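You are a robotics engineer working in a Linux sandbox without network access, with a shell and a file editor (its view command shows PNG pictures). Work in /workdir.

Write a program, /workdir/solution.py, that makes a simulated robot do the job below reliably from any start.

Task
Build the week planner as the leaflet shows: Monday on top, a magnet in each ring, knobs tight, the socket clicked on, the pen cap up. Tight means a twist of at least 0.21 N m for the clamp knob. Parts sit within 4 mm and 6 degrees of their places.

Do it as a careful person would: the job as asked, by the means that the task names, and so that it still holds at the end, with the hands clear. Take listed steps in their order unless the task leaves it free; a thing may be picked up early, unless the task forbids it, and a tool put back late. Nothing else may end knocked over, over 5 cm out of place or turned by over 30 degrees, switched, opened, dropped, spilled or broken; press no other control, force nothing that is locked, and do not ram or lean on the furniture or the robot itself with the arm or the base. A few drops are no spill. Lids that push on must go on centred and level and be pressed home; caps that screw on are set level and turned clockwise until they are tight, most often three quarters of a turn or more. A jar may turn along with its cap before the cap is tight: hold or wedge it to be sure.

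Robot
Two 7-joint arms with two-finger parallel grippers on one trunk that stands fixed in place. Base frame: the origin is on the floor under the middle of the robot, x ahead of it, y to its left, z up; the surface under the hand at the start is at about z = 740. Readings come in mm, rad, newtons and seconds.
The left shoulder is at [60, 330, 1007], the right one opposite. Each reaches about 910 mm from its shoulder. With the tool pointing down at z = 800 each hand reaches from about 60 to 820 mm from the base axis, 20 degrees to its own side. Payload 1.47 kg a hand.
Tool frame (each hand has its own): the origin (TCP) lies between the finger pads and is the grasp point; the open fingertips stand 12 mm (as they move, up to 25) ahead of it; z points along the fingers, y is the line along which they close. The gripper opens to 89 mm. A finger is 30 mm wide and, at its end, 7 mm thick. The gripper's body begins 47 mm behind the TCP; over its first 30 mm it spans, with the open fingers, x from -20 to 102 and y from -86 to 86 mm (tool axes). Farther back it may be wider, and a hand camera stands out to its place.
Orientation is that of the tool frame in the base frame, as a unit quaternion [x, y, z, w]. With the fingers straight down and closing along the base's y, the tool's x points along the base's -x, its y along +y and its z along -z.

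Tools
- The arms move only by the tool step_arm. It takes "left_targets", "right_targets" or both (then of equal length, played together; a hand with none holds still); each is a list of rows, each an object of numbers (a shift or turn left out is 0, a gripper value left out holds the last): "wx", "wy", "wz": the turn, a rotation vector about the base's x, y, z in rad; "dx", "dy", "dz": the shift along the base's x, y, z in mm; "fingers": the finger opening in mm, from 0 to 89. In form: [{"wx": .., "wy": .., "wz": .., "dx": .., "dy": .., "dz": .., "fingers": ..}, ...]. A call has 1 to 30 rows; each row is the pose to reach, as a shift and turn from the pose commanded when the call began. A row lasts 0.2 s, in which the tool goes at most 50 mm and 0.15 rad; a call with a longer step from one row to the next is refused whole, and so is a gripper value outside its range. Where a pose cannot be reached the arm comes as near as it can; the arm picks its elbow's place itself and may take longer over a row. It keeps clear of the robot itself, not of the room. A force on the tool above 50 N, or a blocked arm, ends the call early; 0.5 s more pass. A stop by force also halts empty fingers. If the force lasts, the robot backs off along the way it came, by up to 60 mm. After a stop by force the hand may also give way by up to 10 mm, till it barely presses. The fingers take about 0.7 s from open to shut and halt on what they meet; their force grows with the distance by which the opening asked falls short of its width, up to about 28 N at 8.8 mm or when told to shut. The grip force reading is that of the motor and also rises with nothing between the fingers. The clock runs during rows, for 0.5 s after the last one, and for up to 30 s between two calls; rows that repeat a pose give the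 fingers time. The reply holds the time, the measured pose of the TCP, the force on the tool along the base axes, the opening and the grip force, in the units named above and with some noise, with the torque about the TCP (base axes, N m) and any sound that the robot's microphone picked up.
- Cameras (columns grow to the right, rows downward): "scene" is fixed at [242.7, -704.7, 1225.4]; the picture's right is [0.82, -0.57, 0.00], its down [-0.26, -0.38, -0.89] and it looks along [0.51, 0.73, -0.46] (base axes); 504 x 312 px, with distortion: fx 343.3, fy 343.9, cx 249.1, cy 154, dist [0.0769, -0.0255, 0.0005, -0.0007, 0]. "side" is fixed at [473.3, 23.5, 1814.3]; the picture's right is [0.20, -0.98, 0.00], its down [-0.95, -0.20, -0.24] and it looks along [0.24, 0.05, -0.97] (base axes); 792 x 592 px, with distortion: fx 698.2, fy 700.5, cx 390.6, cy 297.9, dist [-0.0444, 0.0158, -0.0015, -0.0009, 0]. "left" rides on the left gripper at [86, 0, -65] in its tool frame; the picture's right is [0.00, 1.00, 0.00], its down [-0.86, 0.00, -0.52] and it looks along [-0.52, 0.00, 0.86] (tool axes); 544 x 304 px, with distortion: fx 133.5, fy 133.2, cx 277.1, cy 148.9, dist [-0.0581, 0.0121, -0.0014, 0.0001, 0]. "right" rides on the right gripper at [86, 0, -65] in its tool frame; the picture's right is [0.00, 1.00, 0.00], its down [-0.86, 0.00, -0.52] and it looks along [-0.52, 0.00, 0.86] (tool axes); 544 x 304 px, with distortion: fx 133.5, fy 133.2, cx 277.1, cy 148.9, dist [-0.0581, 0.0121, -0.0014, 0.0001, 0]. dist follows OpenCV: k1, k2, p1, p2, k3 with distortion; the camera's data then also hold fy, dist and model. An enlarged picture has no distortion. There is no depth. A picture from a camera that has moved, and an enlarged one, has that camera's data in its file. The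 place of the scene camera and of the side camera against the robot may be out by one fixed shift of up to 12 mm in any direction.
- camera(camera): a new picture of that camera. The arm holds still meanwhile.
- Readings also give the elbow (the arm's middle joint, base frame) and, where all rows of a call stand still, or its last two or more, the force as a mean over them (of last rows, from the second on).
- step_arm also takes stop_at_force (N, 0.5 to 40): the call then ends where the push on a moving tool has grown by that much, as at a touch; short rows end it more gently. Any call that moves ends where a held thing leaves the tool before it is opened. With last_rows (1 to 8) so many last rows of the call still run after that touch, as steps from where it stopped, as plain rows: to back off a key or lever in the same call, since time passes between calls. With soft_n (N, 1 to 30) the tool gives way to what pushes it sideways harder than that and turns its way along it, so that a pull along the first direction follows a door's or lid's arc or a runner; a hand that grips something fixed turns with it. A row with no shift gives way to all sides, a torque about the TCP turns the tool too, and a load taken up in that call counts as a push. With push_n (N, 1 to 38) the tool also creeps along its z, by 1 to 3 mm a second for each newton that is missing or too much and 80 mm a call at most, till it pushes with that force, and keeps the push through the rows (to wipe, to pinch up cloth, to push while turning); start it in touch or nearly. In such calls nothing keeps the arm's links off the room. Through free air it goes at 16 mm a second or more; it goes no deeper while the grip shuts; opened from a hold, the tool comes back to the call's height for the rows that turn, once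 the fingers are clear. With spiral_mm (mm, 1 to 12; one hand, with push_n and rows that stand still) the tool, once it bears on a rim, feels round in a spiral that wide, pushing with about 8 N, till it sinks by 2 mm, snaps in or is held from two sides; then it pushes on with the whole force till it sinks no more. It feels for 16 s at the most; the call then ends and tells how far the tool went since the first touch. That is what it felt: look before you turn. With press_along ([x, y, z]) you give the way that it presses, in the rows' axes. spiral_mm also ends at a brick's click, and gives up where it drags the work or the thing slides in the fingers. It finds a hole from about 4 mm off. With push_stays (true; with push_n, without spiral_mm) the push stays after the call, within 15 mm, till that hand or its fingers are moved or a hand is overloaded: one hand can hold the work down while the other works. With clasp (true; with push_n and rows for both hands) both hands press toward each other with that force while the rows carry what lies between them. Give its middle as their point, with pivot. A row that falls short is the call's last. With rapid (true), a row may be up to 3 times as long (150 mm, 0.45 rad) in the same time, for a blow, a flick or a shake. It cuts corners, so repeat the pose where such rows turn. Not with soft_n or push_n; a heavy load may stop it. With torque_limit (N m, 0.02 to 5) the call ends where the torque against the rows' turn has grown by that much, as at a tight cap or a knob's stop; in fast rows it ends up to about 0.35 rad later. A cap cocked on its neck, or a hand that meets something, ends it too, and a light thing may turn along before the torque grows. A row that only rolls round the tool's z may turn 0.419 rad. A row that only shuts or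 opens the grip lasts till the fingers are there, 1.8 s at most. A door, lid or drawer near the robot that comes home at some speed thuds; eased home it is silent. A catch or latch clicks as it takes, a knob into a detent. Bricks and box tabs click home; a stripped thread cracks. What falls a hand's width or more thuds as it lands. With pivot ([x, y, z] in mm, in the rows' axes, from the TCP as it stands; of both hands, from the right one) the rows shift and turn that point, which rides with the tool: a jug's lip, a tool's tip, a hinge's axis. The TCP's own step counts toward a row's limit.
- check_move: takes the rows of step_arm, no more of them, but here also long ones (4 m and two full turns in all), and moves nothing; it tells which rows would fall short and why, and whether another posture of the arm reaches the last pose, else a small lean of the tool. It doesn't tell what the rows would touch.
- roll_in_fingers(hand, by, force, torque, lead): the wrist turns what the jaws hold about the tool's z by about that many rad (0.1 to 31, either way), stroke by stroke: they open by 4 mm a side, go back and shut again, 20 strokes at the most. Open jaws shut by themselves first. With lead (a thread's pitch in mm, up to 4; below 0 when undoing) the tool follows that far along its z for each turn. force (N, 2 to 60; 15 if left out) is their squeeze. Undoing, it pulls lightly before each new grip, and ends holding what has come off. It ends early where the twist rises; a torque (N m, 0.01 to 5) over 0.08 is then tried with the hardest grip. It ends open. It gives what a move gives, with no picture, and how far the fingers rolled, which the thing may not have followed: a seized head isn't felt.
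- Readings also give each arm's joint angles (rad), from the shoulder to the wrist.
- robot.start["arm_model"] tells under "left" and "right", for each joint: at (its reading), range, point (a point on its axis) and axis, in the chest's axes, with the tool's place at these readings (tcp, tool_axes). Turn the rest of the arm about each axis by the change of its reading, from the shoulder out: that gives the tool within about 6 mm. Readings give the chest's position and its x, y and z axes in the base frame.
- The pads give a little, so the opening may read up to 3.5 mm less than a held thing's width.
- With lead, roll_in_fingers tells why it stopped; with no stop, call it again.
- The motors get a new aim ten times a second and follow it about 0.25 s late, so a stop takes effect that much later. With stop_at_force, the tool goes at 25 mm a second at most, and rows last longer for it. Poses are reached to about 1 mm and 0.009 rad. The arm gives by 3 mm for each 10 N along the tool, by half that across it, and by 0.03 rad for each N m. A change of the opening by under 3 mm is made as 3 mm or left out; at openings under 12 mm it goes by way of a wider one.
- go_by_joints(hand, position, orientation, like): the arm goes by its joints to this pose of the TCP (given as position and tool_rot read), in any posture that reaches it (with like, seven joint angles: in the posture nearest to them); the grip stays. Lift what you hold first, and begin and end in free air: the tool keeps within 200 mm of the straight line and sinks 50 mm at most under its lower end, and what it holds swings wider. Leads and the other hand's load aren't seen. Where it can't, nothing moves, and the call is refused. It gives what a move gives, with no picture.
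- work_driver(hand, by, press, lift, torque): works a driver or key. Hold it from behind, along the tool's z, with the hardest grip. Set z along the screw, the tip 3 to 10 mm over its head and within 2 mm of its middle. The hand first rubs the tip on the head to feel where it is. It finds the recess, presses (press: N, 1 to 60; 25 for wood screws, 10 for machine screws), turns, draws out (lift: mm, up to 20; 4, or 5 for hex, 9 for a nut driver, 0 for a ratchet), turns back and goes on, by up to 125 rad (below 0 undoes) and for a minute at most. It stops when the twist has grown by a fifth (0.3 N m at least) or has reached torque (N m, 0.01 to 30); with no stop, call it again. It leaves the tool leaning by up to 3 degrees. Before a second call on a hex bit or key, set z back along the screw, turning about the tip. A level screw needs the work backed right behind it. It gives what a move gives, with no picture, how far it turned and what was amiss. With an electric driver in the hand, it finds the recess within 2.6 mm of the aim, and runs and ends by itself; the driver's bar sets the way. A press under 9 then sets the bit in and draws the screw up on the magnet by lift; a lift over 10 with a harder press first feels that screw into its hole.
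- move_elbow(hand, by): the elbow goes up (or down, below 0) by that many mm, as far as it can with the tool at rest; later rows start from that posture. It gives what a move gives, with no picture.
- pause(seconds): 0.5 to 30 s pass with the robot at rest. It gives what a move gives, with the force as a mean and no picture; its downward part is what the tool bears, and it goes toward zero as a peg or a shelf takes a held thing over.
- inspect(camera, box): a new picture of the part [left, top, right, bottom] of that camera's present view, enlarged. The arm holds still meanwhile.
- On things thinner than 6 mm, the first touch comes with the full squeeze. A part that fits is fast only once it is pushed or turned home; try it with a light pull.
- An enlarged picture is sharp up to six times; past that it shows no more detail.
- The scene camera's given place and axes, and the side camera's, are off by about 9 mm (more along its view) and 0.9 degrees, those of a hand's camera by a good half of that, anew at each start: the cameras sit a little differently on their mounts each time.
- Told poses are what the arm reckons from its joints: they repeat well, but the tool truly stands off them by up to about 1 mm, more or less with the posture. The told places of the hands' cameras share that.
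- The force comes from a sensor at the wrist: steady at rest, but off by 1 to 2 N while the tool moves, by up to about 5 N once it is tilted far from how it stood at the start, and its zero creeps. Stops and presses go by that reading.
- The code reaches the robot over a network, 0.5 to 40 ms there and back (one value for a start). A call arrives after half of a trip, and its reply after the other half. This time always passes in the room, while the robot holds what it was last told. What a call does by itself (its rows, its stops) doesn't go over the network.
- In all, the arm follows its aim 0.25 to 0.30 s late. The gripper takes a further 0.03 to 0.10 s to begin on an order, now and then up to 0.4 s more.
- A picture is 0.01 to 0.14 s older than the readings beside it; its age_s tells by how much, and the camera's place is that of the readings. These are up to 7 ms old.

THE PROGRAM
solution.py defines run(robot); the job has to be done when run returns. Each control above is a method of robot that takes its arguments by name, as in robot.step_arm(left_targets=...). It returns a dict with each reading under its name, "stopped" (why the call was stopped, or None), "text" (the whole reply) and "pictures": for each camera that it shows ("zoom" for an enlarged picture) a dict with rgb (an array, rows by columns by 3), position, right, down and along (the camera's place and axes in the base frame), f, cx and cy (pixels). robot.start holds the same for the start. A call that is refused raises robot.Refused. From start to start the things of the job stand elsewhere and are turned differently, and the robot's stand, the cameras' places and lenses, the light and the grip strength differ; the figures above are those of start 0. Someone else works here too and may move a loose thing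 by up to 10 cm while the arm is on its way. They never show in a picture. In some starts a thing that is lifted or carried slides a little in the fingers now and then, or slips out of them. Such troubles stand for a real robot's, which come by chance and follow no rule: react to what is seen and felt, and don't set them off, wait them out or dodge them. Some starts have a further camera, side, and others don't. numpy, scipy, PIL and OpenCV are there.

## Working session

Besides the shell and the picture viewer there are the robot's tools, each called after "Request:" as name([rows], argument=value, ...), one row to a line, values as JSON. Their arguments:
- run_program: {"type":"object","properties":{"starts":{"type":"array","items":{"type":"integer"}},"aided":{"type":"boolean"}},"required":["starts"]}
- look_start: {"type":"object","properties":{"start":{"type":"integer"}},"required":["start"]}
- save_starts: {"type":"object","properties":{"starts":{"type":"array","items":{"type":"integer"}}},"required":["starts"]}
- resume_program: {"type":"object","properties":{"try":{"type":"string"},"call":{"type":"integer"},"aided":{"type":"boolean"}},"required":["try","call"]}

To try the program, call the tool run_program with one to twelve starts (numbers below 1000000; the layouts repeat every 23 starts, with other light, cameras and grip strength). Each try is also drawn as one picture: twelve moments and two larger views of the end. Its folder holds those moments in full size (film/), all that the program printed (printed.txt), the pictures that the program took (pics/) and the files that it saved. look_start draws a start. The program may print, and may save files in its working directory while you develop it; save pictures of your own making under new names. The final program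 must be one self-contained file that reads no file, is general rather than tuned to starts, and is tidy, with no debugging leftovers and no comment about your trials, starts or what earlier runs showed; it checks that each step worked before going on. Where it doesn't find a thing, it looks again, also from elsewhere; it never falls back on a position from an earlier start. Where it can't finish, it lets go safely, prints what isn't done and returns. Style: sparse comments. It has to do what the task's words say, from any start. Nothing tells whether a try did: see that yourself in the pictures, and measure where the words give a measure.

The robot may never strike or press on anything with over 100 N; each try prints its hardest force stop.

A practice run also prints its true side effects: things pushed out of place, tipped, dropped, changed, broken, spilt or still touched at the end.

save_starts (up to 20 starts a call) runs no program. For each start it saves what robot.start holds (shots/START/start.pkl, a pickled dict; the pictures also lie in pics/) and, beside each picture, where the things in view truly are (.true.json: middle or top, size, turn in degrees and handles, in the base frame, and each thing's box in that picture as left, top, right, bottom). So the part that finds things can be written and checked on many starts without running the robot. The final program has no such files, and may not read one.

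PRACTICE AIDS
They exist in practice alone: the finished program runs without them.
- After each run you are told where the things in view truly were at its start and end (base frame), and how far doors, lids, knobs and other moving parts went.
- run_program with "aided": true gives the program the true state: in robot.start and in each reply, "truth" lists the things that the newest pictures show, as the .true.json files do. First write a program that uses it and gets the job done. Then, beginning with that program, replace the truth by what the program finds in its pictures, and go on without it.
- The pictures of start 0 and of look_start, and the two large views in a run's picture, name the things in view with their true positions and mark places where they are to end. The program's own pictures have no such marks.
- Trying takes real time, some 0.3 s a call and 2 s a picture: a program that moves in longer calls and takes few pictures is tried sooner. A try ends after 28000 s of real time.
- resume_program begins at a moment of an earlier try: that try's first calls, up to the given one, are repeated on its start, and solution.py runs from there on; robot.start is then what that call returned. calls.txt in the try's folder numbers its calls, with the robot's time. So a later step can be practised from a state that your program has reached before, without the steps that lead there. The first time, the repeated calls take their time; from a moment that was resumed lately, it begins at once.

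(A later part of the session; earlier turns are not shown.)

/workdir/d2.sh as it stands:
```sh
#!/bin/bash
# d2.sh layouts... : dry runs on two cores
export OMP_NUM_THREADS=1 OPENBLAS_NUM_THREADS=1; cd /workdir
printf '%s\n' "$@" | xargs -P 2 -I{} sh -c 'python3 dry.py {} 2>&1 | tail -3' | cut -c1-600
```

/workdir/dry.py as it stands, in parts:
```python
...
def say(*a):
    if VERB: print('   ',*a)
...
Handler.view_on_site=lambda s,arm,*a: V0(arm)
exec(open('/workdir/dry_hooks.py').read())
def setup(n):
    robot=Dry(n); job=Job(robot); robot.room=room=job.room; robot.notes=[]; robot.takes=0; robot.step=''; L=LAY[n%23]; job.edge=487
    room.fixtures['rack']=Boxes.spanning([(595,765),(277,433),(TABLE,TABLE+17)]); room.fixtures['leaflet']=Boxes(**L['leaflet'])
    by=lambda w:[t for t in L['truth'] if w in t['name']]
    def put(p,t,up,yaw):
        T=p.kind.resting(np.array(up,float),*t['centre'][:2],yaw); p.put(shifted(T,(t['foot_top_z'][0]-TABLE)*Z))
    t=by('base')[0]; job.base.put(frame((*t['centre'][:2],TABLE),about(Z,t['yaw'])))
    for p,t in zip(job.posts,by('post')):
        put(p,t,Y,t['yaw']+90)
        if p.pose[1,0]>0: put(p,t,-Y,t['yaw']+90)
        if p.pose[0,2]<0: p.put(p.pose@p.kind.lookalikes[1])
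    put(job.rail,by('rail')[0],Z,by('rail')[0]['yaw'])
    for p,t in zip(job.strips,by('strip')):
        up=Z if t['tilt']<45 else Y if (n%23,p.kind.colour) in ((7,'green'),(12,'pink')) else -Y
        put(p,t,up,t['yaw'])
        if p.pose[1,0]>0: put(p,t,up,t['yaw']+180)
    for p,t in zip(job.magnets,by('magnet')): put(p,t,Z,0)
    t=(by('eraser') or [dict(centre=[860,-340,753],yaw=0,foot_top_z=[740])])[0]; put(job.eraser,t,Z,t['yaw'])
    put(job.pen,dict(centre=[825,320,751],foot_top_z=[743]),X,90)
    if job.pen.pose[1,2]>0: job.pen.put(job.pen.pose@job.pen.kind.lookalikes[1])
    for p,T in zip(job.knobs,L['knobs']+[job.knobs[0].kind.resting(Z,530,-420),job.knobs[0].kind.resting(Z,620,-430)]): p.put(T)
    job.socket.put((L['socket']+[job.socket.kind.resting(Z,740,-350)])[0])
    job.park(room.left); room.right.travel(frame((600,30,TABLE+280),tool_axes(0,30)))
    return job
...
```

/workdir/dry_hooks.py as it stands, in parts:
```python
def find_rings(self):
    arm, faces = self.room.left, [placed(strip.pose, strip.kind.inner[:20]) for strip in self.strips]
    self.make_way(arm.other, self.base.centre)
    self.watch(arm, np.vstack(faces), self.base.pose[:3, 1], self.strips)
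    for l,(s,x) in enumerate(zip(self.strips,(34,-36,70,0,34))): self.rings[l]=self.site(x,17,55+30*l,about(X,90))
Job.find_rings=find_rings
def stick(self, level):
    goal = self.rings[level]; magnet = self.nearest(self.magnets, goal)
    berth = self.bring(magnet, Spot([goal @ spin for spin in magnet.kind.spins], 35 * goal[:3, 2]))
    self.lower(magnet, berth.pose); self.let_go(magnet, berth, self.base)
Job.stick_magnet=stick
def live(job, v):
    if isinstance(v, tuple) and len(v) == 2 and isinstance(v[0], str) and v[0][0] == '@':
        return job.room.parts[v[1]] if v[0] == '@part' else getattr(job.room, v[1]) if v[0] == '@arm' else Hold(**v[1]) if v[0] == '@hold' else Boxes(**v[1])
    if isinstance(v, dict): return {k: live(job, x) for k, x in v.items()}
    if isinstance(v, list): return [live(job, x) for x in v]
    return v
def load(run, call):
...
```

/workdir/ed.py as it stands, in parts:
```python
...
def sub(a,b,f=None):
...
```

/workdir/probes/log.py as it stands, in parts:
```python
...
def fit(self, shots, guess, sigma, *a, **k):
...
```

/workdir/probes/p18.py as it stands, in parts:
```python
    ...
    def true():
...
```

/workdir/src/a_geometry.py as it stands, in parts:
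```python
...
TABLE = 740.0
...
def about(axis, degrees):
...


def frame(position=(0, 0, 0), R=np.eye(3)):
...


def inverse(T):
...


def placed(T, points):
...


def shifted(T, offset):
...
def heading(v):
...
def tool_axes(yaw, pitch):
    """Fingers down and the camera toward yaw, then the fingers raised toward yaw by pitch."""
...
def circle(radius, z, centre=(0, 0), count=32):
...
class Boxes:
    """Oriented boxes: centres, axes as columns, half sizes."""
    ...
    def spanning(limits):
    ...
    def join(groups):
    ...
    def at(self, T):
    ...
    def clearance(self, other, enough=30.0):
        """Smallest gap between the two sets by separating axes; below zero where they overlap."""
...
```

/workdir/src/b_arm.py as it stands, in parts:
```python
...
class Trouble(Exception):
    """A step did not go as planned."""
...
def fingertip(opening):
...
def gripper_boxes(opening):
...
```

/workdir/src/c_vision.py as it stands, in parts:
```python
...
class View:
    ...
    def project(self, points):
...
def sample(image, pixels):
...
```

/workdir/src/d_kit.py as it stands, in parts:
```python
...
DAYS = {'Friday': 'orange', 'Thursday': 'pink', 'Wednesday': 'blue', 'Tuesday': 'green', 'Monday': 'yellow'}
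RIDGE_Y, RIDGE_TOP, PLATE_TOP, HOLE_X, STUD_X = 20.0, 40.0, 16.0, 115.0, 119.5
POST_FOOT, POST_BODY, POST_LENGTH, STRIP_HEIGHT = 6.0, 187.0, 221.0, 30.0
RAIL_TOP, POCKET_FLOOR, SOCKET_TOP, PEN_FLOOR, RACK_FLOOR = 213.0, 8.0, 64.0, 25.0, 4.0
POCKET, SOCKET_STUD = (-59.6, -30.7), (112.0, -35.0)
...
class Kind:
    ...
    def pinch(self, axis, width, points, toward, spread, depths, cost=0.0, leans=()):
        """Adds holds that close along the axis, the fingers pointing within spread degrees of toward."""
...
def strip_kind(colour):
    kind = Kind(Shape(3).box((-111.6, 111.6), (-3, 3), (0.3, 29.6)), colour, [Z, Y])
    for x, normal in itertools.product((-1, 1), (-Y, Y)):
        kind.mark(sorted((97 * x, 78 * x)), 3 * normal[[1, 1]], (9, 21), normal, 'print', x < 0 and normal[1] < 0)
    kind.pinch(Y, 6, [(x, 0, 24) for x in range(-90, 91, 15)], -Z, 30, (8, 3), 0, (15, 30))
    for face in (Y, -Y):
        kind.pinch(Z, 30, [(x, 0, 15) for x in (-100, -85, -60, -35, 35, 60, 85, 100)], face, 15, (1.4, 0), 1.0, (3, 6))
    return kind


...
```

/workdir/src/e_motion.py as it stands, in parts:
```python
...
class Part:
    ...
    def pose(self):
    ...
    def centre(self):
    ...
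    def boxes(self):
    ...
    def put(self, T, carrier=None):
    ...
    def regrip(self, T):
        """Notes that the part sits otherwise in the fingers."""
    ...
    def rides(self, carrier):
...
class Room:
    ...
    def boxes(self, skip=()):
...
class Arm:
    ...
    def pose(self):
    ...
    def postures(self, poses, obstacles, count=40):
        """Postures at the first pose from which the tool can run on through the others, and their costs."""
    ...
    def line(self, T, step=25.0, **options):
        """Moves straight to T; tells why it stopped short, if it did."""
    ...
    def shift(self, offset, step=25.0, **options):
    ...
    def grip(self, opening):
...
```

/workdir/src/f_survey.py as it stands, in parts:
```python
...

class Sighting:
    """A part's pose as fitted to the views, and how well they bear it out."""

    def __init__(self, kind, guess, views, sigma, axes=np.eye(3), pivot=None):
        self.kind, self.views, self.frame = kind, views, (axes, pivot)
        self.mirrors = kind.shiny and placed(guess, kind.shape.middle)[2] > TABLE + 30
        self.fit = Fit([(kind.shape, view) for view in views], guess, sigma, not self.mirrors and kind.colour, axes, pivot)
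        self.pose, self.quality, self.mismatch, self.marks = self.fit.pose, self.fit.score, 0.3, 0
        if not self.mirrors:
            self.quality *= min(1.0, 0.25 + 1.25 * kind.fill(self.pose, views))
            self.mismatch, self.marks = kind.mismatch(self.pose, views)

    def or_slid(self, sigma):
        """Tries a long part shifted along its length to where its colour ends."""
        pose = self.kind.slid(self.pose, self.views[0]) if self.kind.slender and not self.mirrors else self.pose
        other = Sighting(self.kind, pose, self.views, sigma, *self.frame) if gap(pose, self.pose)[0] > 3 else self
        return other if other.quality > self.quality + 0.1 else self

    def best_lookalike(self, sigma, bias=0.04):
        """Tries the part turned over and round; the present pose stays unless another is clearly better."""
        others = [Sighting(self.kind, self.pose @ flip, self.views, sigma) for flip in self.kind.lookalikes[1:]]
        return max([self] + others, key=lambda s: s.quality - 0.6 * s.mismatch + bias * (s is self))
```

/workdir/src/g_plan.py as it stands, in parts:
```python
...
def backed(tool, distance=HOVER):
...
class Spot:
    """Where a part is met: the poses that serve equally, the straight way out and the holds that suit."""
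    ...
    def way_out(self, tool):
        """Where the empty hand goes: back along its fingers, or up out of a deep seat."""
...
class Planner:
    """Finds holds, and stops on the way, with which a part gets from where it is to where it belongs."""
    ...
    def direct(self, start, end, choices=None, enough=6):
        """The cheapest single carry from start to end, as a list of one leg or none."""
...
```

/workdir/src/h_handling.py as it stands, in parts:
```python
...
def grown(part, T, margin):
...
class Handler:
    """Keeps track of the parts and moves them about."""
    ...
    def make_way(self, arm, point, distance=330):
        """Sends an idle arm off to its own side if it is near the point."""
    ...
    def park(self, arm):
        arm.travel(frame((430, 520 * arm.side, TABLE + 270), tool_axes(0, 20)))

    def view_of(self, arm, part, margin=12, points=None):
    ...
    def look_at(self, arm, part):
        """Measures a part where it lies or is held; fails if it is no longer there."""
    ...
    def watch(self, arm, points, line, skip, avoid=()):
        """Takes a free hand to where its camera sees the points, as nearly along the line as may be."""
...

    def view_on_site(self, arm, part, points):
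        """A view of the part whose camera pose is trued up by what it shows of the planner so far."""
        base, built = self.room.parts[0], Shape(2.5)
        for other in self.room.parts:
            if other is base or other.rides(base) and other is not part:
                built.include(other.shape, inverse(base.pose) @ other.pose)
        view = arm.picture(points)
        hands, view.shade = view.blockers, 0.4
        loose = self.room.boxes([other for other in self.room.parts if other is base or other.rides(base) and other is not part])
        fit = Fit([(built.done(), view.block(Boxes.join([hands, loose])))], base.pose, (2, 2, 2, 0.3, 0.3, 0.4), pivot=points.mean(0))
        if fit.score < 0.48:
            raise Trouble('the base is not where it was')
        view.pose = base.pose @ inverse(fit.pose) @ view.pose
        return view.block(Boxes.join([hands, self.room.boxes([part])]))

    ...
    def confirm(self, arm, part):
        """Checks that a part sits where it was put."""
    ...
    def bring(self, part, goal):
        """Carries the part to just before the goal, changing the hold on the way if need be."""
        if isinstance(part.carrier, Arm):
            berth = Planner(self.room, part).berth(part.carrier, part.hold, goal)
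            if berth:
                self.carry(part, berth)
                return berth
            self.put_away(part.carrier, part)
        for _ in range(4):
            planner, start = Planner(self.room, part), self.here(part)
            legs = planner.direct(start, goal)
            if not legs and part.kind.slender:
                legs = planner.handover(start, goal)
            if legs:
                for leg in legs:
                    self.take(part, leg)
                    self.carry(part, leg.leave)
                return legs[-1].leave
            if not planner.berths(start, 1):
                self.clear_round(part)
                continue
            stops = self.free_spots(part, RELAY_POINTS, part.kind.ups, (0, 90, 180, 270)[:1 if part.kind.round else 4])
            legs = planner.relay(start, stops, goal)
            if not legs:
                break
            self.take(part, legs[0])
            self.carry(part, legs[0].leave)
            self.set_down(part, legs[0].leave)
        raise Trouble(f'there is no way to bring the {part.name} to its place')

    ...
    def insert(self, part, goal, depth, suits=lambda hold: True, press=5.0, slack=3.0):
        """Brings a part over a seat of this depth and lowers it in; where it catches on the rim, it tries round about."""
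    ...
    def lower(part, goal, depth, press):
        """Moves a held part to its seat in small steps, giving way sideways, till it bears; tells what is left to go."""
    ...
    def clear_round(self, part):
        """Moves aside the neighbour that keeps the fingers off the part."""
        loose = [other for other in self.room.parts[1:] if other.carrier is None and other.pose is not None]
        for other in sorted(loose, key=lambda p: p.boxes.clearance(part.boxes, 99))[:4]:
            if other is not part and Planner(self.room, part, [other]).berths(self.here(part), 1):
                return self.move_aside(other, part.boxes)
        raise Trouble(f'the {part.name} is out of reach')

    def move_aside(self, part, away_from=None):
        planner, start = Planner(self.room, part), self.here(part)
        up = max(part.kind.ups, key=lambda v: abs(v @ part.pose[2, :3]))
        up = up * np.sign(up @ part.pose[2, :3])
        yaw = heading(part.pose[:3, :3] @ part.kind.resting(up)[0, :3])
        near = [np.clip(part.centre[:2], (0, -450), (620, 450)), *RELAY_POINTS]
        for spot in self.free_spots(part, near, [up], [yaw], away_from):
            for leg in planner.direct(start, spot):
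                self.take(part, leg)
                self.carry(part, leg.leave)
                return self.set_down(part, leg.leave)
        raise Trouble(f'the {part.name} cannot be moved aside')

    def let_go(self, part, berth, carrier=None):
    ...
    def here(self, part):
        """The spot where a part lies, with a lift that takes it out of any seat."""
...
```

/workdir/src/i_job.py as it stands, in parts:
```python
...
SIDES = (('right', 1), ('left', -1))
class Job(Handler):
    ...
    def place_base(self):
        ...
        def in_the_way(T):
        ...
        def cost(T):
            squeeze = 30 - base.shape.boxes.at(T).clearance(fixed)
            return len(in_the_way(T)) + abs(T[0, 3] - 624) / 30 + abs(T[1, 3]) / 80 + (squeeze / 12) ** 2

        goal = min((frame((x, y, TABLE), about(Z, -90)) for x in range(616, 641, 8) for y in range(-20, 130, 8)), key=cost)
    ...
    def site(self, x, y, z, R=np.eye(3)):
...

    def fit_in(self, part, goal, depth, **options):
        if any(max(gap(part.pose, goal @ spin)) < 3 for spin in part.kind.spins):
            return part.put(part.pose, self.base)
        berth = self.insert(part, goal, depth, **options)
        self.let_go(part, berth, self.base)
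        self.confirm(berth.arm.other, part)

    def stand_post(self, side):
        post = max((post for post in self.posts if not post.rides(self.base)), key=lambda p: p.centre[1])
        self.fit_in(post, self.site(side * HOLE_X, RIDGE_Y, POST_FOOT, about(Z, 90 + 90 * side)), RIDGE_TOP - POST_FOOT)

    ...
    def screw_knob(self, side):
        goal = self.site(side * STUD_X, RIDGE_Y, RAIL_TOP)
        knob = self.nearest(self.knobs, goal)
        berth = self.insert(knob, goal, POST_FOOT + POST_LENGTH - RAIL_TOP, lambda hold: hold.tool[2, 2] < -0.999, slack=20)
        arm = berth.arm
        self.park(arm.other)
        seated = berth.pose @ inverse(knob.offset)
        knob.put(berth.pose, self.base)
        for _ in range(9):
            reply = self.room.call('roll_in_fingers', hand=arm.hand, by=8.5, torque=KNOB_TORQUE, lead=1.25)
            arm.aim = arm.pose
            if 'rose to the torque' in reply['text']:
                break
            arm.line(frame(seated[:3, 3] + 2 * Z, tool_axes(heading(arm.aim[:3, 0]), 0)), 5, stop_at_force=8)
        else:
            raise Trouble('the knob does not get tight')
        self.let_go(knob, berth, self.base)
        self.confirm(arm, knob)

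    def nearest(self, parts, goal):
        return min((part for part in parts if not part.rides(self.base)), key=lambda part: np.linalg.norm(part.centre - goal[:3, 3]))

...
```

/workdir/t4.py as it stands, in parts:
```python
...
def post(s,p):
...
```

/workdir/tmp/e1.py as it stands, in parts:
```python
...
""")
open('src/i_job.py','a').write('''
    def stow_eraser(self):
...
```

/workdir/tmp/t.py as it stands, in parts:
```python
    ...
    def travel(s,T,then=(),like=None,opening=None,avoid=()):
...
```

```bash
cd /workdir; cp -r src bak/src_04; cat ed.py; python3 - <<'EOF'
import re
p='src/i_job.py'; s=open(p).read()
a=s.index('    def nearest(self'); 
new='''    def nearest(self, parts, point):
        loose = [part for part in parts if part.pose is not None and not part.rides(self.base)]
        if not loose:
            raise Trouble(f'no {parts[0].name} is to be seen')
        return min(loose, key=lambda part: np.linalg.norm(part.centre - point))

    def find_rings(self):
        """Looks at the planner from the front for where the rings are printed."""
        arm, faces = self.room.left, [placed(strip.pose, strip.kind.inner[:20]) for strip in self.strips]
        self.make_way(arm.other, self.base.centre)
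        self.watch(arm, np.vstack(faces), self.base.pose[:3, 1], self.strips)
        view = self.view_on_site(arm, None, np.vstack([grown(strip, strip.pose, 15) for strip in self.strips]))
        places = np.arange(-85, 85, 0.5)
        for level, strip in enumerate(self.strips):
            def light(radius):
                ring = circle(radius, 0)[:, [0, 2, 1]] + [0, -3, STRIP_HEIGHT / 2]
                points = placed(strip.pose, ring + np.outer(places, X)[:, None])
                return sample(view.image, view.project(points)).sum(2)

            contrast = np.percentile(np.minimum(light(10), light(14)) / light(12), 25, axis=1)
            if contrast.max() < 1.05:
                raise Trouble(f'the ring on the {strip.name} is not to be seen')
            self.rings[level] = frame((places[contrast.argmax()], -3, STRIP_HEIGHT / 2), about(X, 90))

    def stick_magnet(self, level):
        """A magnet may sag before it takes hold: it is set high, over a finger if possible, then slid onto its ring."""
        ring = self.strips[level].pose @ self.rings[level]
        magnet = self.nearest(self.magnets, ring[:3, 3])
        for height, spins in ((1.5, magnet.kind.spins[::12]), (7, magnet.kind.spins)):
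            poses = [shifted(ring, height * Z) @ spin for spin in spins]
            spot = Spot(poses, 35 * ring[:3, 2], lambda hold: hold.tool[2, 2] < -0.8)
            if Planner(self.room, magnet).direct(self.here(magnet), spot):
                break
        berth = self.bring(magnet, spot)
        arm, surround = berth.arm, placed(ring, circle(60, 0))
        view = self.view_on_site(arm, magnet, surround, 0.38)
        magnet.regrip(view.pose @ inverse(arm.pose @ arm.mount) @ magnet.pose)
        if self.lower(magnet, berth.pose, 0, 1.2) > 4:
            arm.shift(spot.lift)
            raise Trouble('something keeps the magnet off its ring')
        seated = shifted(arm.aim, -height * Z)
        magnet.put(shifted(berth.pose, -height * Z), self.base)
        arm.grip(19)
        for slides in range(4):
            arm.grip(berth.opening)
            views = [self.view_on_site(arm, magnet, surround, 0.38)]
            sighting = Sighting(magnet.kind, magnet.pose, views, (4, 4, 0.7, 0.5, 0.5, 0), ring[:3, :3])
            miss = ring[:3, :2] @ placed(inverse(ring), sighting.pose[:3, 3])[:2]
            if sighting.quality < 0.3 or np.linalg.norm(miss) < 1.5 or slides == 3:
                break
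            arm.line(shifted(seated, miss), 5)
            arm.grip(4)
            arm.line(seated, 1, stop_at_force=10)
        arm.line(backed(arm.aim), 20)
        if sighting.quality < 0.3:
            magnet.put(None)
            raise Trouble('the magnet has fallen off')

    def stow_eraser(self):
        self.fit_in(self.eraser, self.site(*POCKET, POCKET_FLOOR), PLATE_TOP - POCKET_FLOOR)

    def fit_socket(self):
        if not self.socket.rides(self.base):
            berth = self.insert(self.socket, self.site(*SOCKET_STUD, PLATE_TOP), 8, slack=8)
            self.let_go(self.socket, berth, self.base)
        self.click_socket()

    def click_socket(self):
        """Presses the socket home with a fingertip on either side of its rim."""
        top, opening = self.site(*SOCKET_STUD, SOCKET_TOP), 15
        for pitch, yaw, arm in itertools.product((15, 25, 35), (90, -90), self.room.arms[::-1]):
            R = tool_axes(90, pitch) @ about(Z, yaw - 90)
            edge = np.array([-16 * np.sign(yaw), 0, fingertip(opening)])
            tool, obstacles = top @ frame(-R @ edge, R), arm.obstacles([self.socket])
            poses = [backed(shifted(tool, 15 * Z), 40), shifted(tool, 15 * Z), shifted(tool, -10 * Z)]
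            if gripper_boxes(opening).at(tool).clearance(obstacles) > 8 and len(arm.postures(poses, obstacles)[1]):
                break
        else:
            raise Trouble('no hand can press on the socket')
        self.make_way(arm.other, top[:3, 3])
        arm.travel(poses[0], poses[1:], opening=opening)
        arm.line(poses[1], 10)
        arm.shift(0 * Z)
        rest = arm.wrench
        arm.line(tool, 3, stop_at_force=4)
        for _ in range(20):
            force = (arm.wrench - rest)[0]
            say('press', pitch, yaw, arm.hand, (arm.pose - tool)[:3, 3], force, (arm.wrench - rest)[1])
            if force[2] > 39:
                break
            arm.shift(np.r_[0.15 * force[:2], -1.2])
        arm.line(poses[1], 5)
        arm.line(poses[0])
        arm.grip(60)
        self.confirm(arm, self.socket)

    def stand_pen(self):
        self.fit_in(self.pen, self.site(*SOCKET_STUD, PEN_FLOOR), SOCKET_TOP - PEN_FLOOR)

    def steps(self):
        yield 'finding the parts', self.start
        yield 'placing the base', self.place_base
        yield from ((f'the {name} post', self.stand_post, side) for name, side in SIDES)
        yield from ((f'the {day} strip', self.slide_strip, level) for level, day in enumerate(DAYS))
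        yield 'the head rail', self.lay_rail
        yield from ((f'the {name} knob', self.screw_knob, side) for name, side in SIDES)
        yield 'finding the rings', self.find_rings
        yield from ((f'the {day} magnet', self.stick_magnet, level) for level, day in reversed(list(enumerate(DAYS))))
        yield 'the eraser', self.stow_eraser
        yield 'the socket', self.fit_socket
        yield 'the pen', self.stand_pen
'''
s=s[:a]+new
s=s.replace("knob = self.nearest(self.knobs, goal)","knob = self.nearest(self.knobs, goal[:3, 3])")
s=s.replace("post = max((post for post in self.posts if not post.rides(self.base)), key=lambda p: p.centre[1])\n        self.fit_in(post, self.site(side * HOLE_X, RIDGE_Y, POST_FOOT, about(Z, 90 + 90 * side)), RIDGE_TOP - POST_FOOT)",
"goal = self.site(side * HOLE_X, RIDGE_Y, POST_FOOT, about(Z, 90 + 90 * side))\n        self.fit_in(self.nearest(self.posts, goal[:3, 3]), goal, RIDGE_TOP - POST_FOOT)")
s=s.replace("""    def fit_in(self, part, goal, depth, **options):
        if any(""","""    def fit_in(self, part, goal, depth, **options):
        if part.pose is not None and any(""")
open(p,'w').write(s)
p='src/h_handling.py'; s=open(p).read()
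s=s.replace("def view_on_site(self, arm, part, points):","def view_on_site(self, arm, part, points, least=0.48):").replace("if fit.score < 0.48:","if fit.score < least:")
s=s.replace("""changing the hold on the way if need be.\"\"\"
""","""changing the hold on the way if need be.\"\"\"
        if part.pose is None:
            raise Trouble(f'the {part.name} is not to be seen')
""")
open(p,'w').write(s)
EOF
cat tmp/t.py; cat t20.py lib.py
```

```text
import glob
def sub(a,b,f=None):
    fs=[f] if f else [g for g in glob.glob('/workdir/src/*.py') if a in open(g).read()]
    assert len(fs)==1,(a,fs)
    s=open(fs[0]).read(); assert s.count(a)==1,(fs,a,s.count(a)); open(fs[0],'w').write(s.replace(a,b))
def span(a,b,new):
    """replace from the start of a up to the start of b (b=None: end of file)"""
    fs=[g for g in glob.glob('/workdir/src/*.py') if a in open(g).read()]; assert len(fs)==1,(a,fs)
    s=open(fs[0]).read(); assert s.count(a)==1,(a,s.count(a)); i=s.index(a); j=len(s) if b is None else s.index(b,i+1); open(fs[0],'w').write(s[:i]+new+s[j:])
import sys; sys.path.insert(0,'/workdir')
from dry import *
import dry
def dbg(n,upto,show=True):
    job=rehearse(n,upto); name,step,*a=list(job.steps())[upto]; dry.VERB=True
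    _t=Arm.travel
    def travel(s,T,then=(),like=None,opening=None,avoid=()):
        try: return _t(s,T,then,like,opening,avoid)
        except Trouble:
            ob=Boxes.join([s.obstacles(),*avoid]); g,c=s.postures([T,*then],ob); print('  fail',pose_words(T),'postures',len(g),len(s.postures([T],ob)[1]),len(s.chain.postures(T)),'clear',round(s.hand_boxes().at(T).clearance(ob),1),'from',pose_words(s.pose),s.joints.round(1),g[np.argsort(c)[:2]].round(1), 'link',s.link_room(s.joints,s.obstacles()).round()); raise
    Arm.travel=travel
    try: step(*a)
    except Trouble as e: print(e)
    Arm.travel=_t; dry.VERB=False
    return job
for a in sys.argv[1:]: dbg(*map(int,a.split(':')))
from t12 import *
import json
def truth(n): return json.load(open(glob.glob(f'/workdir/shots/{n}/pics/*side.true.json')[0]))['things']
import glob
if __name__=='__main__':
  for n in (2,9,10,17):
    job=Job(FakeRobot(n)); t=[t for t in truth(n) if 'base' in t['name']][0]
    job.room.fixtures.pop('rack'); job.room.fixtures['leaflet']=Boxes.spanning([(900,1200),(-400,400),(740,1000)])
    job.base.put(frame((*t['centre'][:2],TABLE),about(Z,t['yaw'])))
    out=[]
    for _ in [0]:
        out.append(len(Planner(job.room,job.base).berths(job.here(job.base),3)))
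    print(n,t['centre'][:2],t['yaw'],out,end=' | ')
import glob,pickle,sys,time
exec(''.join(open(f).read() for f in sorted(glob.glob('/workdir/src/*.py'))))
from mont import mont
np.set_printoptions(suppress=True,linewidth=200,precision=2)
def overlay(view,fit=None,s=2,items=(),gamma=0.8):
    im=cv2.resize(np.clip((view.rgb[:,:,::-1]/255.)**gamma*255,0,255).astype(np.uint8),None,fx=s,fy=s,interpolation=cv2.INTER_CUBIC)
    for sh,T in items:
        tr=Trace(sh,T,view,None,np.eye(3),T[:3,3],np.ones(7),3)
        if tr.count:
            w=tr.match(np.zeros(7),1.5)[1]/tr.weight
            for u,k in zip(tr.pixels,w): cv2.circle(im,tuple(((u+0.5)*s*16-8).astype(int)),14,(0,255,0) if k>0.4 else (0,0,255),-1,cv2.LINE_AA,4)
    return im
def se3(x): return frame(x[:3],turn(np.radians(x[3:6])))
def xyz(T): return np.r_[T[:3,3],np.degrees(turn_vector(T[:3,:3]))]
```

```bash
cd /workdir; cat tmp/dry.txt | cut -c1-330; export OMP_NUM_THREADS=1 OPENBLAS_NUM_THREADS=1; (python3 tmp/t.py 1:19 > tmp/a.txt 2>&1 &  python3 tmp/t.py 3:6 > tmp/b.txt 2>&1; wait); cut -c1-400 tmp/a.txt tmp/b.txt
```

```text
0 [624.  36.] 1:4 2:2 11:2 18:2 539 37s
1 [632.  20.] 2:2 4:3 11:2 18:2 20:FAIL(the left arm has no way to [ 430.  520. 1010.]) 482 43s
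2 [624.  20.] 1:4 2:2 6:2 11:2 18:2 542 44s
3 [624.  52.] 1:5 2:2 6:FAIL(the Wednesday strip is out of reach) 11:2 18:2 527 44s
4 [624.  60.] 1:4 2:2 6:2 11:2 18:2 561 36s
5 [640.  28.] 1:2 2:2 11:2 18:2 485 30s
6 [632.  20.] 1:3 2:2 6:2 11:2 520 41s
7 [624.  20.] 1:3 2:2 6:FAIL(the Wednesday strip is out of reach) 7:2 11:2 18:2 514 45s
8 [632.  28.] 1:3 2:2 11:2 18:2 514 31s
9 [624.  44.] 1:5 2:2 6:2 11:2 18:2 569 42s
10 [624.  12.] 1:4 2:2 11:2 512 33s
11 [640.  60.] 2:2 10:FAIL(there is no way to bring the knob to its place) 11:2 456 29s
12 [624.  44.] 1:5 2:2 5:2 11:2 18:2 566 40s
13 [624.  28.] 1:3 2:2 11:2 497 36s
14 [640.   4.] 1:3 2:2 11:2 18:2 514 36s
15 [624.  36.] 1:2 2:2 11:2 18:2 494 31s
16 [624.  60.] 1:2 2:2 11:2 18:2 497 30s
17 [624.  12.] 1:6 2:2 6:2 11:2 560 36s
18 [640.  52.] 1:2 2:2 10:FAIL(there is no way to bring the knob to its place) 11:2 18:2 481 33s
19 [624.  60.] 1:6 2:2 11:2 18:2 567 41s
20 [640.  36.] 1:3 2:2 6:2 11:2 18:2 19:FAIL(the left arm has no way to [ 430.  520. 1010.]) 20:FAIL(the left arm has no way to [ 430.  520. 1010.]) 486 45s
21 [624.  36.] 1:4 2:2 3:2 6:2 11:2 18:2 564 38s
22 [640.  68.] 1:3 2:2 10:FAIL(there is no way to bring the knob to its place) 11:2 18:2 497 35s
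Traceback (most recent call last):
  File "/workdir/tmp/t.py", line 16, in <module>
    for a in sys.argv[1:]: dbg(*map(int,a.split(':')))
                           ~~~^^^^^^^^^^^^^^^^^^^^^^^^
  File "/workdir/tmp/t.py", line 5, in dbg
    job=rehearse(n,upto); name,step,*a=list(job.steps())[upto]; dry.VERB=True
  File "/workdir/dry.py", line 73, in rehearse
    try: step(*a)
         ~~~~^^^^
  File "<string>", line 8, in stick
  File "<string>", line 1776, in nearest
  File "<string>", line 1776, in <lambda>
ValueError: operands could not be broadcast together with shapes (3,) (4,4) 
the Wednesday strip is out of reach
```

```bash
cd /workdir; python3 - <<'EOF'
s=open('dry_hooks.py').read()
a=s.index('def stick(self'); b=s.index('def live(')
s=s[:a]+'''class Sighting:
    def __init__(s, kind, pose, *a, **k): s.pose, s.quality = pose, 1
'''+s[b:]
s=s.replace("self.rings[l]=self.site(x,17,55+30*l,about(X,90))","self.rings[l]=frame((x,-3,15),about(X,90))")
open('dry_hooks.py','w').write(s)
EOF
export OMP_NUM_THREADS=1 OPENBLAS_NUM_THREADS=1; (python3 tmp/t.py 1:19 > tmp/a.txt 2>&1 &  python3 tmp/t.py 20:19 > tmp/b.txt 2>&1; wait); cut -c1-400 tmp/a.txt tmp/b.txt; python3 - <<'EOF'
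import pickle
L=pickle.load(open('/workdir/layouts.pkl','rb'))
for n in (3,7,8,12,15,20):
    print(n,[(t['name'][:3],[round(v) for v in t['centre']],round(t['yaw']),t['tilt']) for t in L[n]['truth'] if 'strip' in t['name']])
EOF
```

```text
Traceback (most recent call last):
  File "/workdir/tmp/t.py", line 16, in <module>
    for a in sys.argv[1:]: dbg(*map(int,a.split(':')))
                           ~~~^^^^^^^^^^^^^^^^^^^^^^^^
  File "/workdir/tmp/t.py", line 5, in dbg
    job=rehearse(n,upto); name,step,*a=list(job.steps())[upto]; dry.VERB=True
  File "/workdir/dry.py", line 73, in rehearse
    try: step(*a)
         ~~~~^^^^
  File "<string>", line 1818, in stick_magnet
  File "<string>", line 1095, in __init__
  File "<string>", line 493, in __init__
  File "<string>", line 426, in __init__
AttributeError: 'V0' object has no attribute 'eye'
Traceback (most recent call last):
  File "/workdir/tmp/t.py", line 16, in <module>
    for a in sys.argv[1:]: dbg(*map(int,a.split(':')))
                           ~~~^^^^^^^^^^^^^^^^^^^^^^^^
  File "/workdir/tmp/t.py", line 5, in dbg
    job=rehearse(n,upto); name,step,*a=list(job.steps())[upto]; dry.VERB=True
  File "/workdir/dry.py", line 73, in rehearse
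    try: step(*a)
         ~~~~^^^^
  File "<string>", line 1818, in stick_magnet
  File "<string>", line 1095, in __init__
  File "<string>", line 493, in __init__
  File "<string>", line 426, in __init__
AttributeError: 'V0' object has no attribute 'eye'
3 [('day', [716, 363, 759], -90, 0), ('day', [569, 366, 755], -80, 0), ('day', [785, 372, 743], -88, 90), ('day', [635, 338, 759], -96, 0), ('day', [680, 369, 759], -90, 0)]
7 [('day', [729, 360, 759], -90, 0), ('day', [553, 373, 755], -90, 0), ('day', [787, 340, 743], -91, 90), ('day', [573, 353, 743], -90, 90), ('day', [671, 333, 759], -105, 0)]
8 [('day', [716, 355, 759], -90, 0), ('day', [556, 355, 755], -92, 0), ('day', [859, 355, 755], -90, 0), ('day', [520, 284, 755], -90, 0), ('day', [642, 356, 759], -74, 0)]
12 [('day', [729, 356, 759], -90, 0), ('day', [578, 347, 743], -90, 90), ('day', [774, 380, 755], -89, 0), ('day', [541, 359, 755], -96, 0), ('day', [627, 376, 759], -92, 0)]
15 [('day', [716, 355, 759], -90, 0), ('day', [556, 358, 755], -70, 0), ('day', [859, 265, 755], -89, 0), ('day', [626, 372, 759], -87, 0), ('day', [680, 355, 759], -90, 0)]
20 [('day', [716, 355, 759], -90, 0), ('day', [575, 337, 755], -93, 0), ('day', [786, 342, 743], -95, 90), ('day', [624, 350, 759], -92, 0), ('day', [680, 355, 759], -90, 0)]
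```

```bash
cd /workdir; python3 - <<'EOF'
import cv2,glob,json,numpy as np
ims=[]
for n in (3,7,12,20):
    f=glob.glob(f'shots/{n}/pics/*side.png')[0]; im=cv2.imread(f); t=json.load(open(f.replace('.png','.true.json')))['things']
    b=np.array([x['box'] for x in t if 'strip' in x['name'] and 'box' in x]); x0,y0=b[:,:2].min(0)-25; x1,y1=b[:,2:].max(0)+25
    c=im[max(int(y0),0):int(y1),max(int(x0),0):int(x1)]; ims.append(cv2.resize(c,(420,560),interpolation=cv2.INTER_CUBIC))
cv2.imwrite('tmp/m.png',np.hstack(ims))
EOF
```

```text
(no output)
```

View /workdir/tmp/m.png

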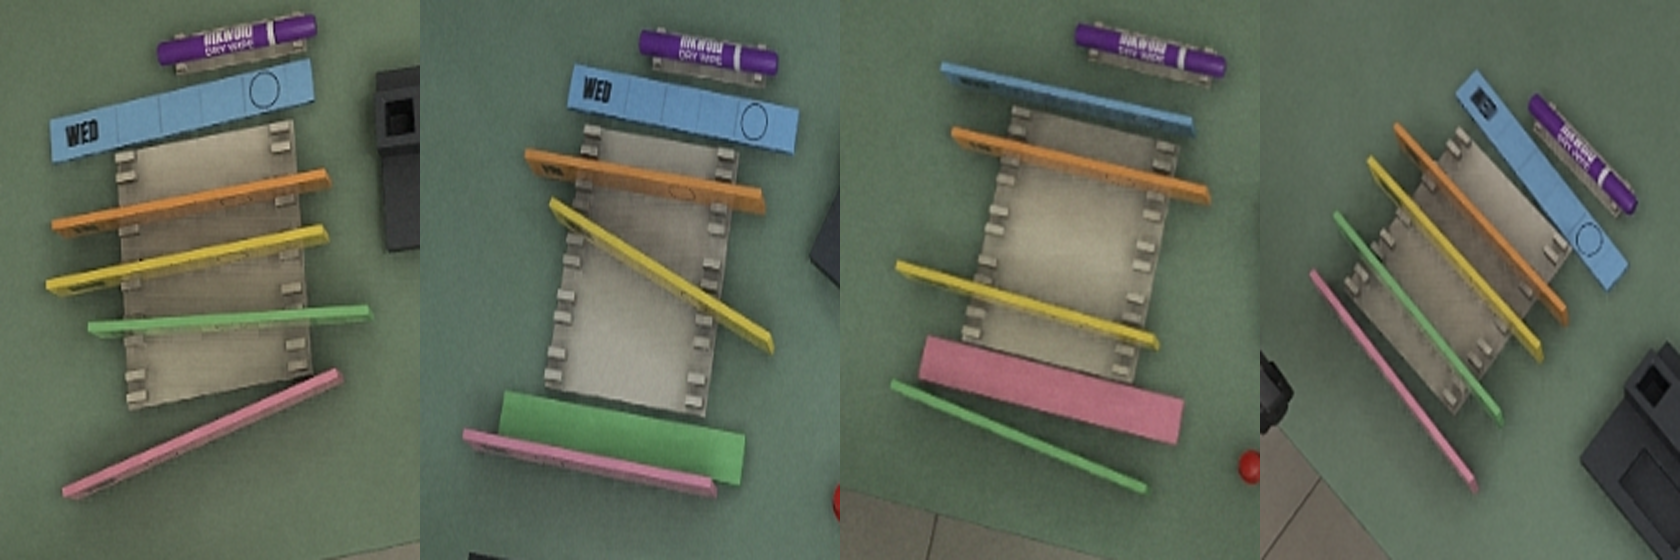

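```bash
cd /workdir; sed -i 's/^class Sighting:$/class Sighting0:/' dry_hooks.py; python3 - <<'EOF'
s=open('dry_hooks.py').read()
s=s.replace("def live(","import lib; lib.Sighting=Sighting0\ndef live(",1)
open('dry_hooks.py','w').write(s)
EOF
cat > tmp/u.py <<'EOF'
import sys; sys.path.insert(0,'/workdir')
from dry import *
for n in (3,7):
    job=setup(n); p=job.strips[2]; job.room.fixtures['rack']=Boxes.spanning([(602,758),(270,440),(TABLE,TABLE+17)])
    for s in job.strips[:2]: s.put(None)
    P=Planner(job.room,p); spot=job.here(p); arm=job.room.left
    for h in P.holds:
        for k,g in enumerate([h.tool,*h.leans]):
            T=p.pose@g
            if T[2,2]>-0.9 or T[0,1]<0 or T[0,2]<0.01 or abs(h.tool[0,3])<80: continue
            st=np.linalg.norm(backed(T,247)[:3,3]-arm.chain.points[1]); o=P.opening(h,T,spot)
            b=gripper_boxes(38).at(T)
            if st<722: print(n,h.tool[:3,3].round(1),T[:3,3].round(),T[:3,2].round(2),round(st),o,'table %.1f'%b.clearance(job.room.fixtures['table']),'shut %.1f'%gripper_boxes(30).at(T).clearance(job.room.fixtures['table']),'rack %.1f'%b.clearance(job.room.fixtures['rack']),'pen %.1f'%b.clearance(job.pen.boxes),len(arm.chain.postures(T)),len(arm.postures([T,shifted(T,spot.lift),spot.way_out(T)],P.obstacles,10)[1]))
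EOF
python3 tmp/u.py | head -50; export OMP_NUM_THREADS=1 OPENBLAS_NUM_THREADS=1; (python3 tmp/t.py 1:19 > tmp/a.txt 2>&1 &  python3 tmp/t.py 20:19 > tmp/b.txt 2>&1; wait); cut -c1-400 tmp/a.txt tmp/b.txt
```

```text
3 [-85.  -22.7  15. ] [781. 457. 766.] [ 0.05  0.   -1.  ] 719 (None, 0) table 0.8 shut 0.5 rack 0.0 pen 30.0 0 0
3 [-85.  -22.7  15. ] [780. 457. 766.] [ 0.1   0.   -0.99] 705 (None, 0) table -0.5 shut -0.7 rack -0.0 pen 30.0 35 9
3 [ 85.  -22.7  15. ] [787. 287. 766.] [ 0.05  0.   -1.  ] 715 (None, 0) table 0.8 shut 0.5 rack -4.5 pen -4.1 13 0
3 [ 85.  -22.7  15. ] [786. 287. 766.] [ 0.1   0.   -0.99] 701 (None, 0) table -0.5 shut -0.7 rack -5.4 pen -3.6 34 9
3 [-90.9 -22.   15. ] [780. 463. 765.] [ 0.11 -0.26 -0.96] 720 (None, 0) table -4.6 shut -4.8 rack 0.4 pen 30.0 0 0
3 [ 90.9 -22.   15. ] [786. 281. 765.] [ 0.09  0.26 -0.96] 712 (None, 0) table -4.6 shut -4.8 rack -5.2 pen -3.9 29 6
3 [-85.  -24.1  15. ] [781. 457. 767.] [ 0.05  0.   -1.  ] 719 (None, 0) table 2.2 shut 1.8 rack 0.0 pen 30.0 0 0
3 [-85.  -24.1  15. ] [780. 457. 767.] [ 0.1   0.   -0.99] 705 (None, 0) table 0.9 shut 0.7 rack -0.0 pen 30.0 35 9
3 [ 85.  -24.1  15. ] [787. 287. 767.] [ 0.05  0.   -1.  ] 715 (None, 0) table 2.2 shut 1.8 rack -4.5 pen -4.0 13 0
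3 [ 85.  -24.1  15. ] [785. 287. 767.] [ 0.1   0.   -0.99] 701 (None, 0) table 0.9 shut 0.7 rack -5.4 pen -3.5 34 9
3 [-100.   -22.7   15. ] [780. 472. 766.] [ 0.05  0.   -1.  ] 721 (None, 0) table 0.8 shut 0.5 rack 15.0 pen 30.0 0 0
3 [-100.   -22.7   15. ] [779. 472. 766.] [ 0.1   0.   -0.99] 708 (None, 0) table -0.5 shut -0.7 rack 15.0 pen 30.0 32 8
3 [100.  -22.7  15. ] [787. 272. 766.] [ 0.05  0.   -1.  ] 717 (None, 0) table 0.8 shut 0.5 rack -4.0 pen -4.6 0 0
3 [100.  -22.7  15. ] [786. 272. 766.] [ 0.1   0.   -0.99] 703 (None, 0) table -0.5 shut -0.7 rack -4.9 pen -4.1 39 8
3 [-91.2 -23.3  15. ] [779. 463. 766.] [ 0.11 -0.26 -0.96] 720 (None, 0) table -3.3 shut -3.4 rack 0.7 pen 30.0 0 0
3 [ 91.2 -23.3  15. ] [786. 281. 766.] [ 0.09  0.26 -0.96] 712 (None, 0) table -3.3 shut -3.4 rack -5.2 pen -3.8 29 6
3 [ 94.1 -22.   15. ] [787. 278. 765.] [ 0.06 -0.26 -0.96] 713 (None, 0) table -3.3 shut -3.6 rack -4.2 pen -4.5 31 7
3 [ 94.1 -22.   15. ] [786. 278. 765.] [ 0.11 -0.26 -0.96] 699 (None, 0) table -4.6 shut -4.8 rack -5.0 pen -3.9 37 10
3 [-94.1 -22.   15. ] [781. 466. 765.] [ 0.04  0.26 -0.96] 714 (None, 0) table -3.3 shut -3.6 rack 10.0 pen 30.0 19 6
3 [-94.1 -22.   15. ] [779. 466. 765.] [ 0.09  0.26 -0.96] 700 (None, 0) table -4.6 shut -4.8 rack 9.6 pen 30.0 37 10
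3 [105.9 -22.   15. ] [786. 266. 765.] [ 0.09  0.26 -0.96] 715 (None, 0) table -4.6 shut -4.8 rack -4.7 pen -4.4 11 0
3 [-100.   -24.1   15. ] [780. 472. 767.] [ 0.05  0.   -1.  ] 721 (38, np.float64(2.2269372476020948)) table 2.2 shut 1.8 rack 15.0 pen 30.0 0 0
3 [-100.   -24.1   15. ] [779. 472. 767.] [ 0.1   0.   -0.99] 707 (None, 0) table 0.9 shut 0.7 rack 15.0 pen 30.0 32 8
3 [100.  -24.1  15. ] [787. 272. 767.] [ 0.05  0.   -1.  ] 717 (None, 0) table 2.2 shut 1.8 rack -4.0 pen -4.6 0 0
3 [100.  -24.1  15. ] [786. 272. 767.] [ 0.1   0.   -0.99] 703 (None, 0) table 0.9 shut 0.7 rack -4.9 pen -3.9 39 8
3 [ 93.8 -23.3  15. ] [787. 278. 766.] [ 0.06 -0.26 -0.96] 712 (None, 0) table -1.9 shut -2.3 rack -4.2 pen -4.4 31 7
3 [ 93.8 -23.3  15. ] [786. 278. 766.] [ 0.11 -0.26 -0.96] 699 (None, 0) table -3.3 shut -3.4 rack -5.0 pen -3.7 37 10
3 [-93.8 -23.3  15. ] [781. 466. 766.] [ 0.04  0.26 -0.96] 714 (None, 0) table -1.9 shut -2.3 rack 10.0 pen 30.0 19 6
3 [-93.8 -23.3  15. ] [779. 466. 766.] [ 0.09  0.26 -0.96] 700 (None, 0) table -3.3 shut -3.4 rack 9.6 pen 30.0 37 10
3 [106.2 -23.3  15. ] [786. 266. 766.] [ 0.09  0.26 -0.96] 715 (None, 0) table -3.3 shut -3.4 rack -4.7 pen -4.3 11 0
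7 [-85.  -22.7  15. ] [787. 425. 766.] [ 0.05 -0.   -1.  ] 721 (None, 0) table 0.8 shut 0.5 rack -3.9 pen 22.1 0 0
7 [-85.  -22.7  15. ] [786. 425. 766.] [ 0.1  -0.   -0.99] 707 (None, 0) table -0.5 shut -0.7 rack -4.7 pen 22.1 36 10
7 [ 85.  -22.7  15. ] [784. 255. 766.] [ 0.05 -0.   -1.  ] 715 (None, 0) table 0.8 shut 0.5 rack 1.1 pen -1.5 15 0
7 [ 85.  -22.7  15. ] [783. 255. 766.] [ 0.1  -0.   -0.99] 701 (None, 0) table -0.5 shut -0.7 rack 0.2 pen -1.0 34 9
7 [-90.9 -22.   15. ] [786. 431. 765.] [ 0.1  -0.26 -0.96] 722 (None, 0) table -4.6 shut -4.8 rack -4.7 pen 22.5 0 0
7 [ 90.9 -22.   15. ] [783. 249. 765.] [ 0.11  0.26 -0.96] 712 (None, 0) table -4.6 shut -4.8 rack 1.1 pen -0.9 31 7
7 [-85.  -24.1  15. ] [787. 425. 767.] [ 0.05 -0.   -1.  ] 721 (None, 0) table 2.2 shut 1.8 rack -3.9 pen 22.1 0 0
7 [-85.  -24.1  15. ] [786. 425. 767.] [ 0.1  -0.   -0.99] 707 (None, 0) table 0.9 shut 0.7 rack -4.7 pen 22.1 36 10
7 [ 85.  -24.1  15. ] [784. 255. 767.] [ 0.05 -0.   -1.  ] 715 (None, 0) table 2.2 shut 1.8 rack 1.1 pen -1.5 15 0
7 [ 85.  -24.1  15. ] [783. 255. 767.] [ 0.1  -0.   -0.99] 701 (None, 0) table 0.9 shut 0.7 rack 0.2 pen -0.9 35 9
7 [-100.   -22.7   15. ] [786. 440. 766.] [ 0.1  -0.   -0.99] 709 (None, 0) table -0.5 shut -0.7 rack -4.5 pen 30.0 35 9
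7 [100.  -22.7  15. ] [784. 240. 766.] [ 0.05 -0.   -1.  ] 717 (None, 0) table 0.8 shut 0.5 rack 13.5 pen 5.6 0 0
7 [100.  -22.7  15. ] [783. 240. 766.] [ 0.1  -0.   -0.99] 703 (None, 0) table -0.5 shut -0.7 rack 13.5 pen 5.6 39 8
7 [-91.2 -23.3  15. ] [786. 431. 766.] [ 0.1  -0.26 -0.96] 722 (None, 0) table -3.3 shut -3.4 rack -4.7 pen 22.8 0 0
7 [ 91.2 -23.3  15. ] [783. 249. 766.] [ 0.11  0.26 -0.96] 712 (None, 0) table -3.3 shut -3.4 rack 1.1 pen -0.7 33 9
7 [ 94.1 -22.   15. ] [784. 246. 765.] [ 0.05 -0.26 -0.96] 713 (None, 0) table -3.3 shut -3.6 rack 8.5 pen 1.6 26 5
7 [ 94.1 -22.   15. ] [783. 246. 765.] [ 0.1  -0.26 -0.96] 699 (None, 0) table -4.6 shut -4.8 rack 8.1 pen 2.0 37 10
7 [-94.1 -22.   15. ] [788. 434. 765.] [ 0.06  0.26 -0.96] 715 (None, 0) table -3.3 shut -3.6 rack -3.7 pen 30.0 12 1
7 [-94.1 -22.   15. ] [786. 434. 765.] [ 0.11  0.26 -0.96] 701 (None, 0) table -4.6 shut -4.8 rack -4.6 pen 30.0 38 10
7 [105.9 -22.   15. ] [783. 234. 765.] [ 0.11  0.26 -0.96] 715 (None, 0) table -4.6 shut -4.8 rack 13.9 pen 6.2 16 5
    TAKE socket right c2.7 h[-4.  0. 48.] o46 [ 704 -321  788] z[ 0.25 -0.07 -0.97] x[-0.9  0.2 -0.3] -> [593 -92 804] z[ 0.26  0.   -0.97] x[-1.   0.  -0.3]
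    TAKE socket right c2.9 h[ 4.  0. 48.] o46 [ 686 -349  788] z[ 0.25 -0.07 -0.97] x[-0.9  0.3 -0.3] -> [601 -77 804] z[ 0.25  0.07 -0.97] x[-0.9 -0.2 -0.3]
```

```bash
cd /workdir; python3 - <<'EOF'
from ed import *
sub("""        kind.pinch(Z, 30, [(x, 0, 15) for x in (-100, -85, -60, -35, 35, 60, 85, 100)], face, 15, (1.4, 0), 1.0, (3, 6))""",
"""        kind.pinch(Z, 30, [(x, 0, 15) for x in (-100, -85, -60, -35, 35, 60, 85, 100)], face, 0, (1.4,), 1.0)""")
sub("""        arm.travel(frame((430, 520 * arm.side, TABLE + 270), tool_axes(0, 20)))
""","""        places = ((430, 520, 270, 20), (480, 480, 320, 45), (520, 440, 300, 70))
        if not any(arm.reach(frame((x, y * arm.side, TABLE + z), tool_axes(0, pitch))) for x, y, z, pitch in places):
            raise Trouble(f'the {arm.hand} arm cannot get out of the way')
""")
sub("""        \"\"\"Moves aside the neighbour that keeps the fingers off the part.\"\"\"
""","""        \"\"\"Drags a flat part into the open, or moves aside the neighbour that keeps the fingers off a part.\"\"\"
        if np.ptp(placed(part.pose, part.shape.corners)[:, 2]) < 10 and self.drag(part):
            return
""")
sub("""    def move_aside(self, part, away_from=None):
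""","""    def drag(self, part):
        \"\"\"With two fingertips pressed on its top, slides a part along its length and then nearer, if there is a way.\"\"\"
        fixtures, start, along = self.room.fixtures, part.pose, part.pose[:3, :3] @ part.kind.long
        others = Boxes.join([fixtures['rack'], fixtures['leaflet'], self.room.boxes([part])])
        least, opening = min(part.boxes.clearance(others), 6) - 1.5, 70
        top = np.r_[part.centre[:2], placed(start, part.shape.corners)[:, 2].max()]
        ahead = heading(np.cross(along, Z) * np.sign(along[1] or 1))
        ways = sorted(itertools.product(range(-300, 301, 20), range(-40, 200, 20)), key=lambda way: np.abs(way).sum())
        for (slide, pull), pitch, arm in itertools.product(ways, (15, 30), self.room.arms):
            corner, end = slide * along, slide * along - pull * X
            offsets = [*np.linspace(0 * X, corner, 12), *np.linspace(corner, end, 6)]
            reach, near = np.linalg.norm((top + end - arm.chain.points[1])[:2]), (part.boxes.centres + end)[:, 0].min()
            if (reach > 660 or near < self.edge + 60 or part.boxes.at(frame(end)).clearance(others) < 25
                    or any(part.boxes.at(frame(offset)).clearance(others) < least for offset in offsets)):
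                continue
            R = tool_axes(ahead, pitch)
            tool, obstacles = frame(top - R @ (-16, 0, fingertip(opening)), R), arm.obstacles([part])
            poses = [shifted(tool, offset) for offset in (50 * Z, 0 * Z, corner, end, end + 50 * Z)]
            room = min(gripper_boxes(opening).at(shifted(tool, offset)).clearance(obstacles) for offset in offsets)
            if room > 2 and len(arm.postures(poses, obstacles, 10)[1]):
                self.make_way(arm.other, top)
                arm.travel(poses[0], poses[1:], opening=opening)
                self.look_at(arm, part)
                tool = part.pose @ inverse(start) @ tool
                arm.line(shifted(tool, 8 * Z))
                arm.line(shifted(tool, -5 * Z), 1, stop_at_force=7)
                arm.shift(corner, 10) or arm.shift(end - corner, 10)
                arm.shift(50 * Z)
                part.put(shifted(part.pose, end))
                self.look_at(arm, part)
                return True
        return False

    def move_aside(self, part, away_from=None):
""")
sub("""            return len(in_the_way(T)) + abs(T[0, 3] - 624) / 30 + abs(T[1, 3]) / 80 + (squeeze / 12) ** 2
""","""            stretch = max(np.hypot(T[0, 3] - 40, abs(T[1, 3]) + 210) - 644, 0)
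            return len(in_the_way(T)) + abs(T[0, 3] - 624) / 30 + abs(T[1, 3]) / 80 + (squeeze / 12) ** 2 + stretch
""")
s=open('dry.py').read().replace("[(595,765),(277,433),","[(602,758),(270,440),"); open('dry.py','w').write(s)
s=open('dry_hooks.py').read()
s+='''
_drag=Handler.drag
def drag(s,part):
    a=part.centre; t=time.time(); r=_drag(s,part); print('  drag',r,a.round(),part.centre.round(),'%.1fs'%(time.time()-t)); return r
Handler.drag=drag
'''
open('dry_hooks.py','w').write(s)
EOF
sed -i 's/tail -3/tail -5/' d2.sh; ./d2.sh 3 7 20 12 11 18 22 1
```

```text
  drag True [787. 340. 743.] [651. 580. 743.] 0.3s
7 [624.  20.] 1:3 2:2 6:2 7:2 11:2 18:2 563 38s
  drag True [785. 372. 743.] [636. 632. 743.] 0.3s
3 [624.  52.] 1:5 2:2 6:2 11:2 18:2 567 39s
  drag True [786. 342. 743.] [649. 601. 743.] 0.3s
20 [624.  36.] 1:4 2:2 6:2 11:2 18:2 571 37s
12 [624.  44.] 1:5 2:2 5:2 11:2 18:2 571 39s
18 [632.  44.] 1:3 2:2 11:2 18:2 517 32s
11 [624.  60.] 1:3 2:2 10:3 11:2 527 37s
22 [624.  60.] 1:4 2:2 11:2 18:2 535 34s
1 [632.  20.] 2:2 4:2 11:2 18:2 517 39s
```

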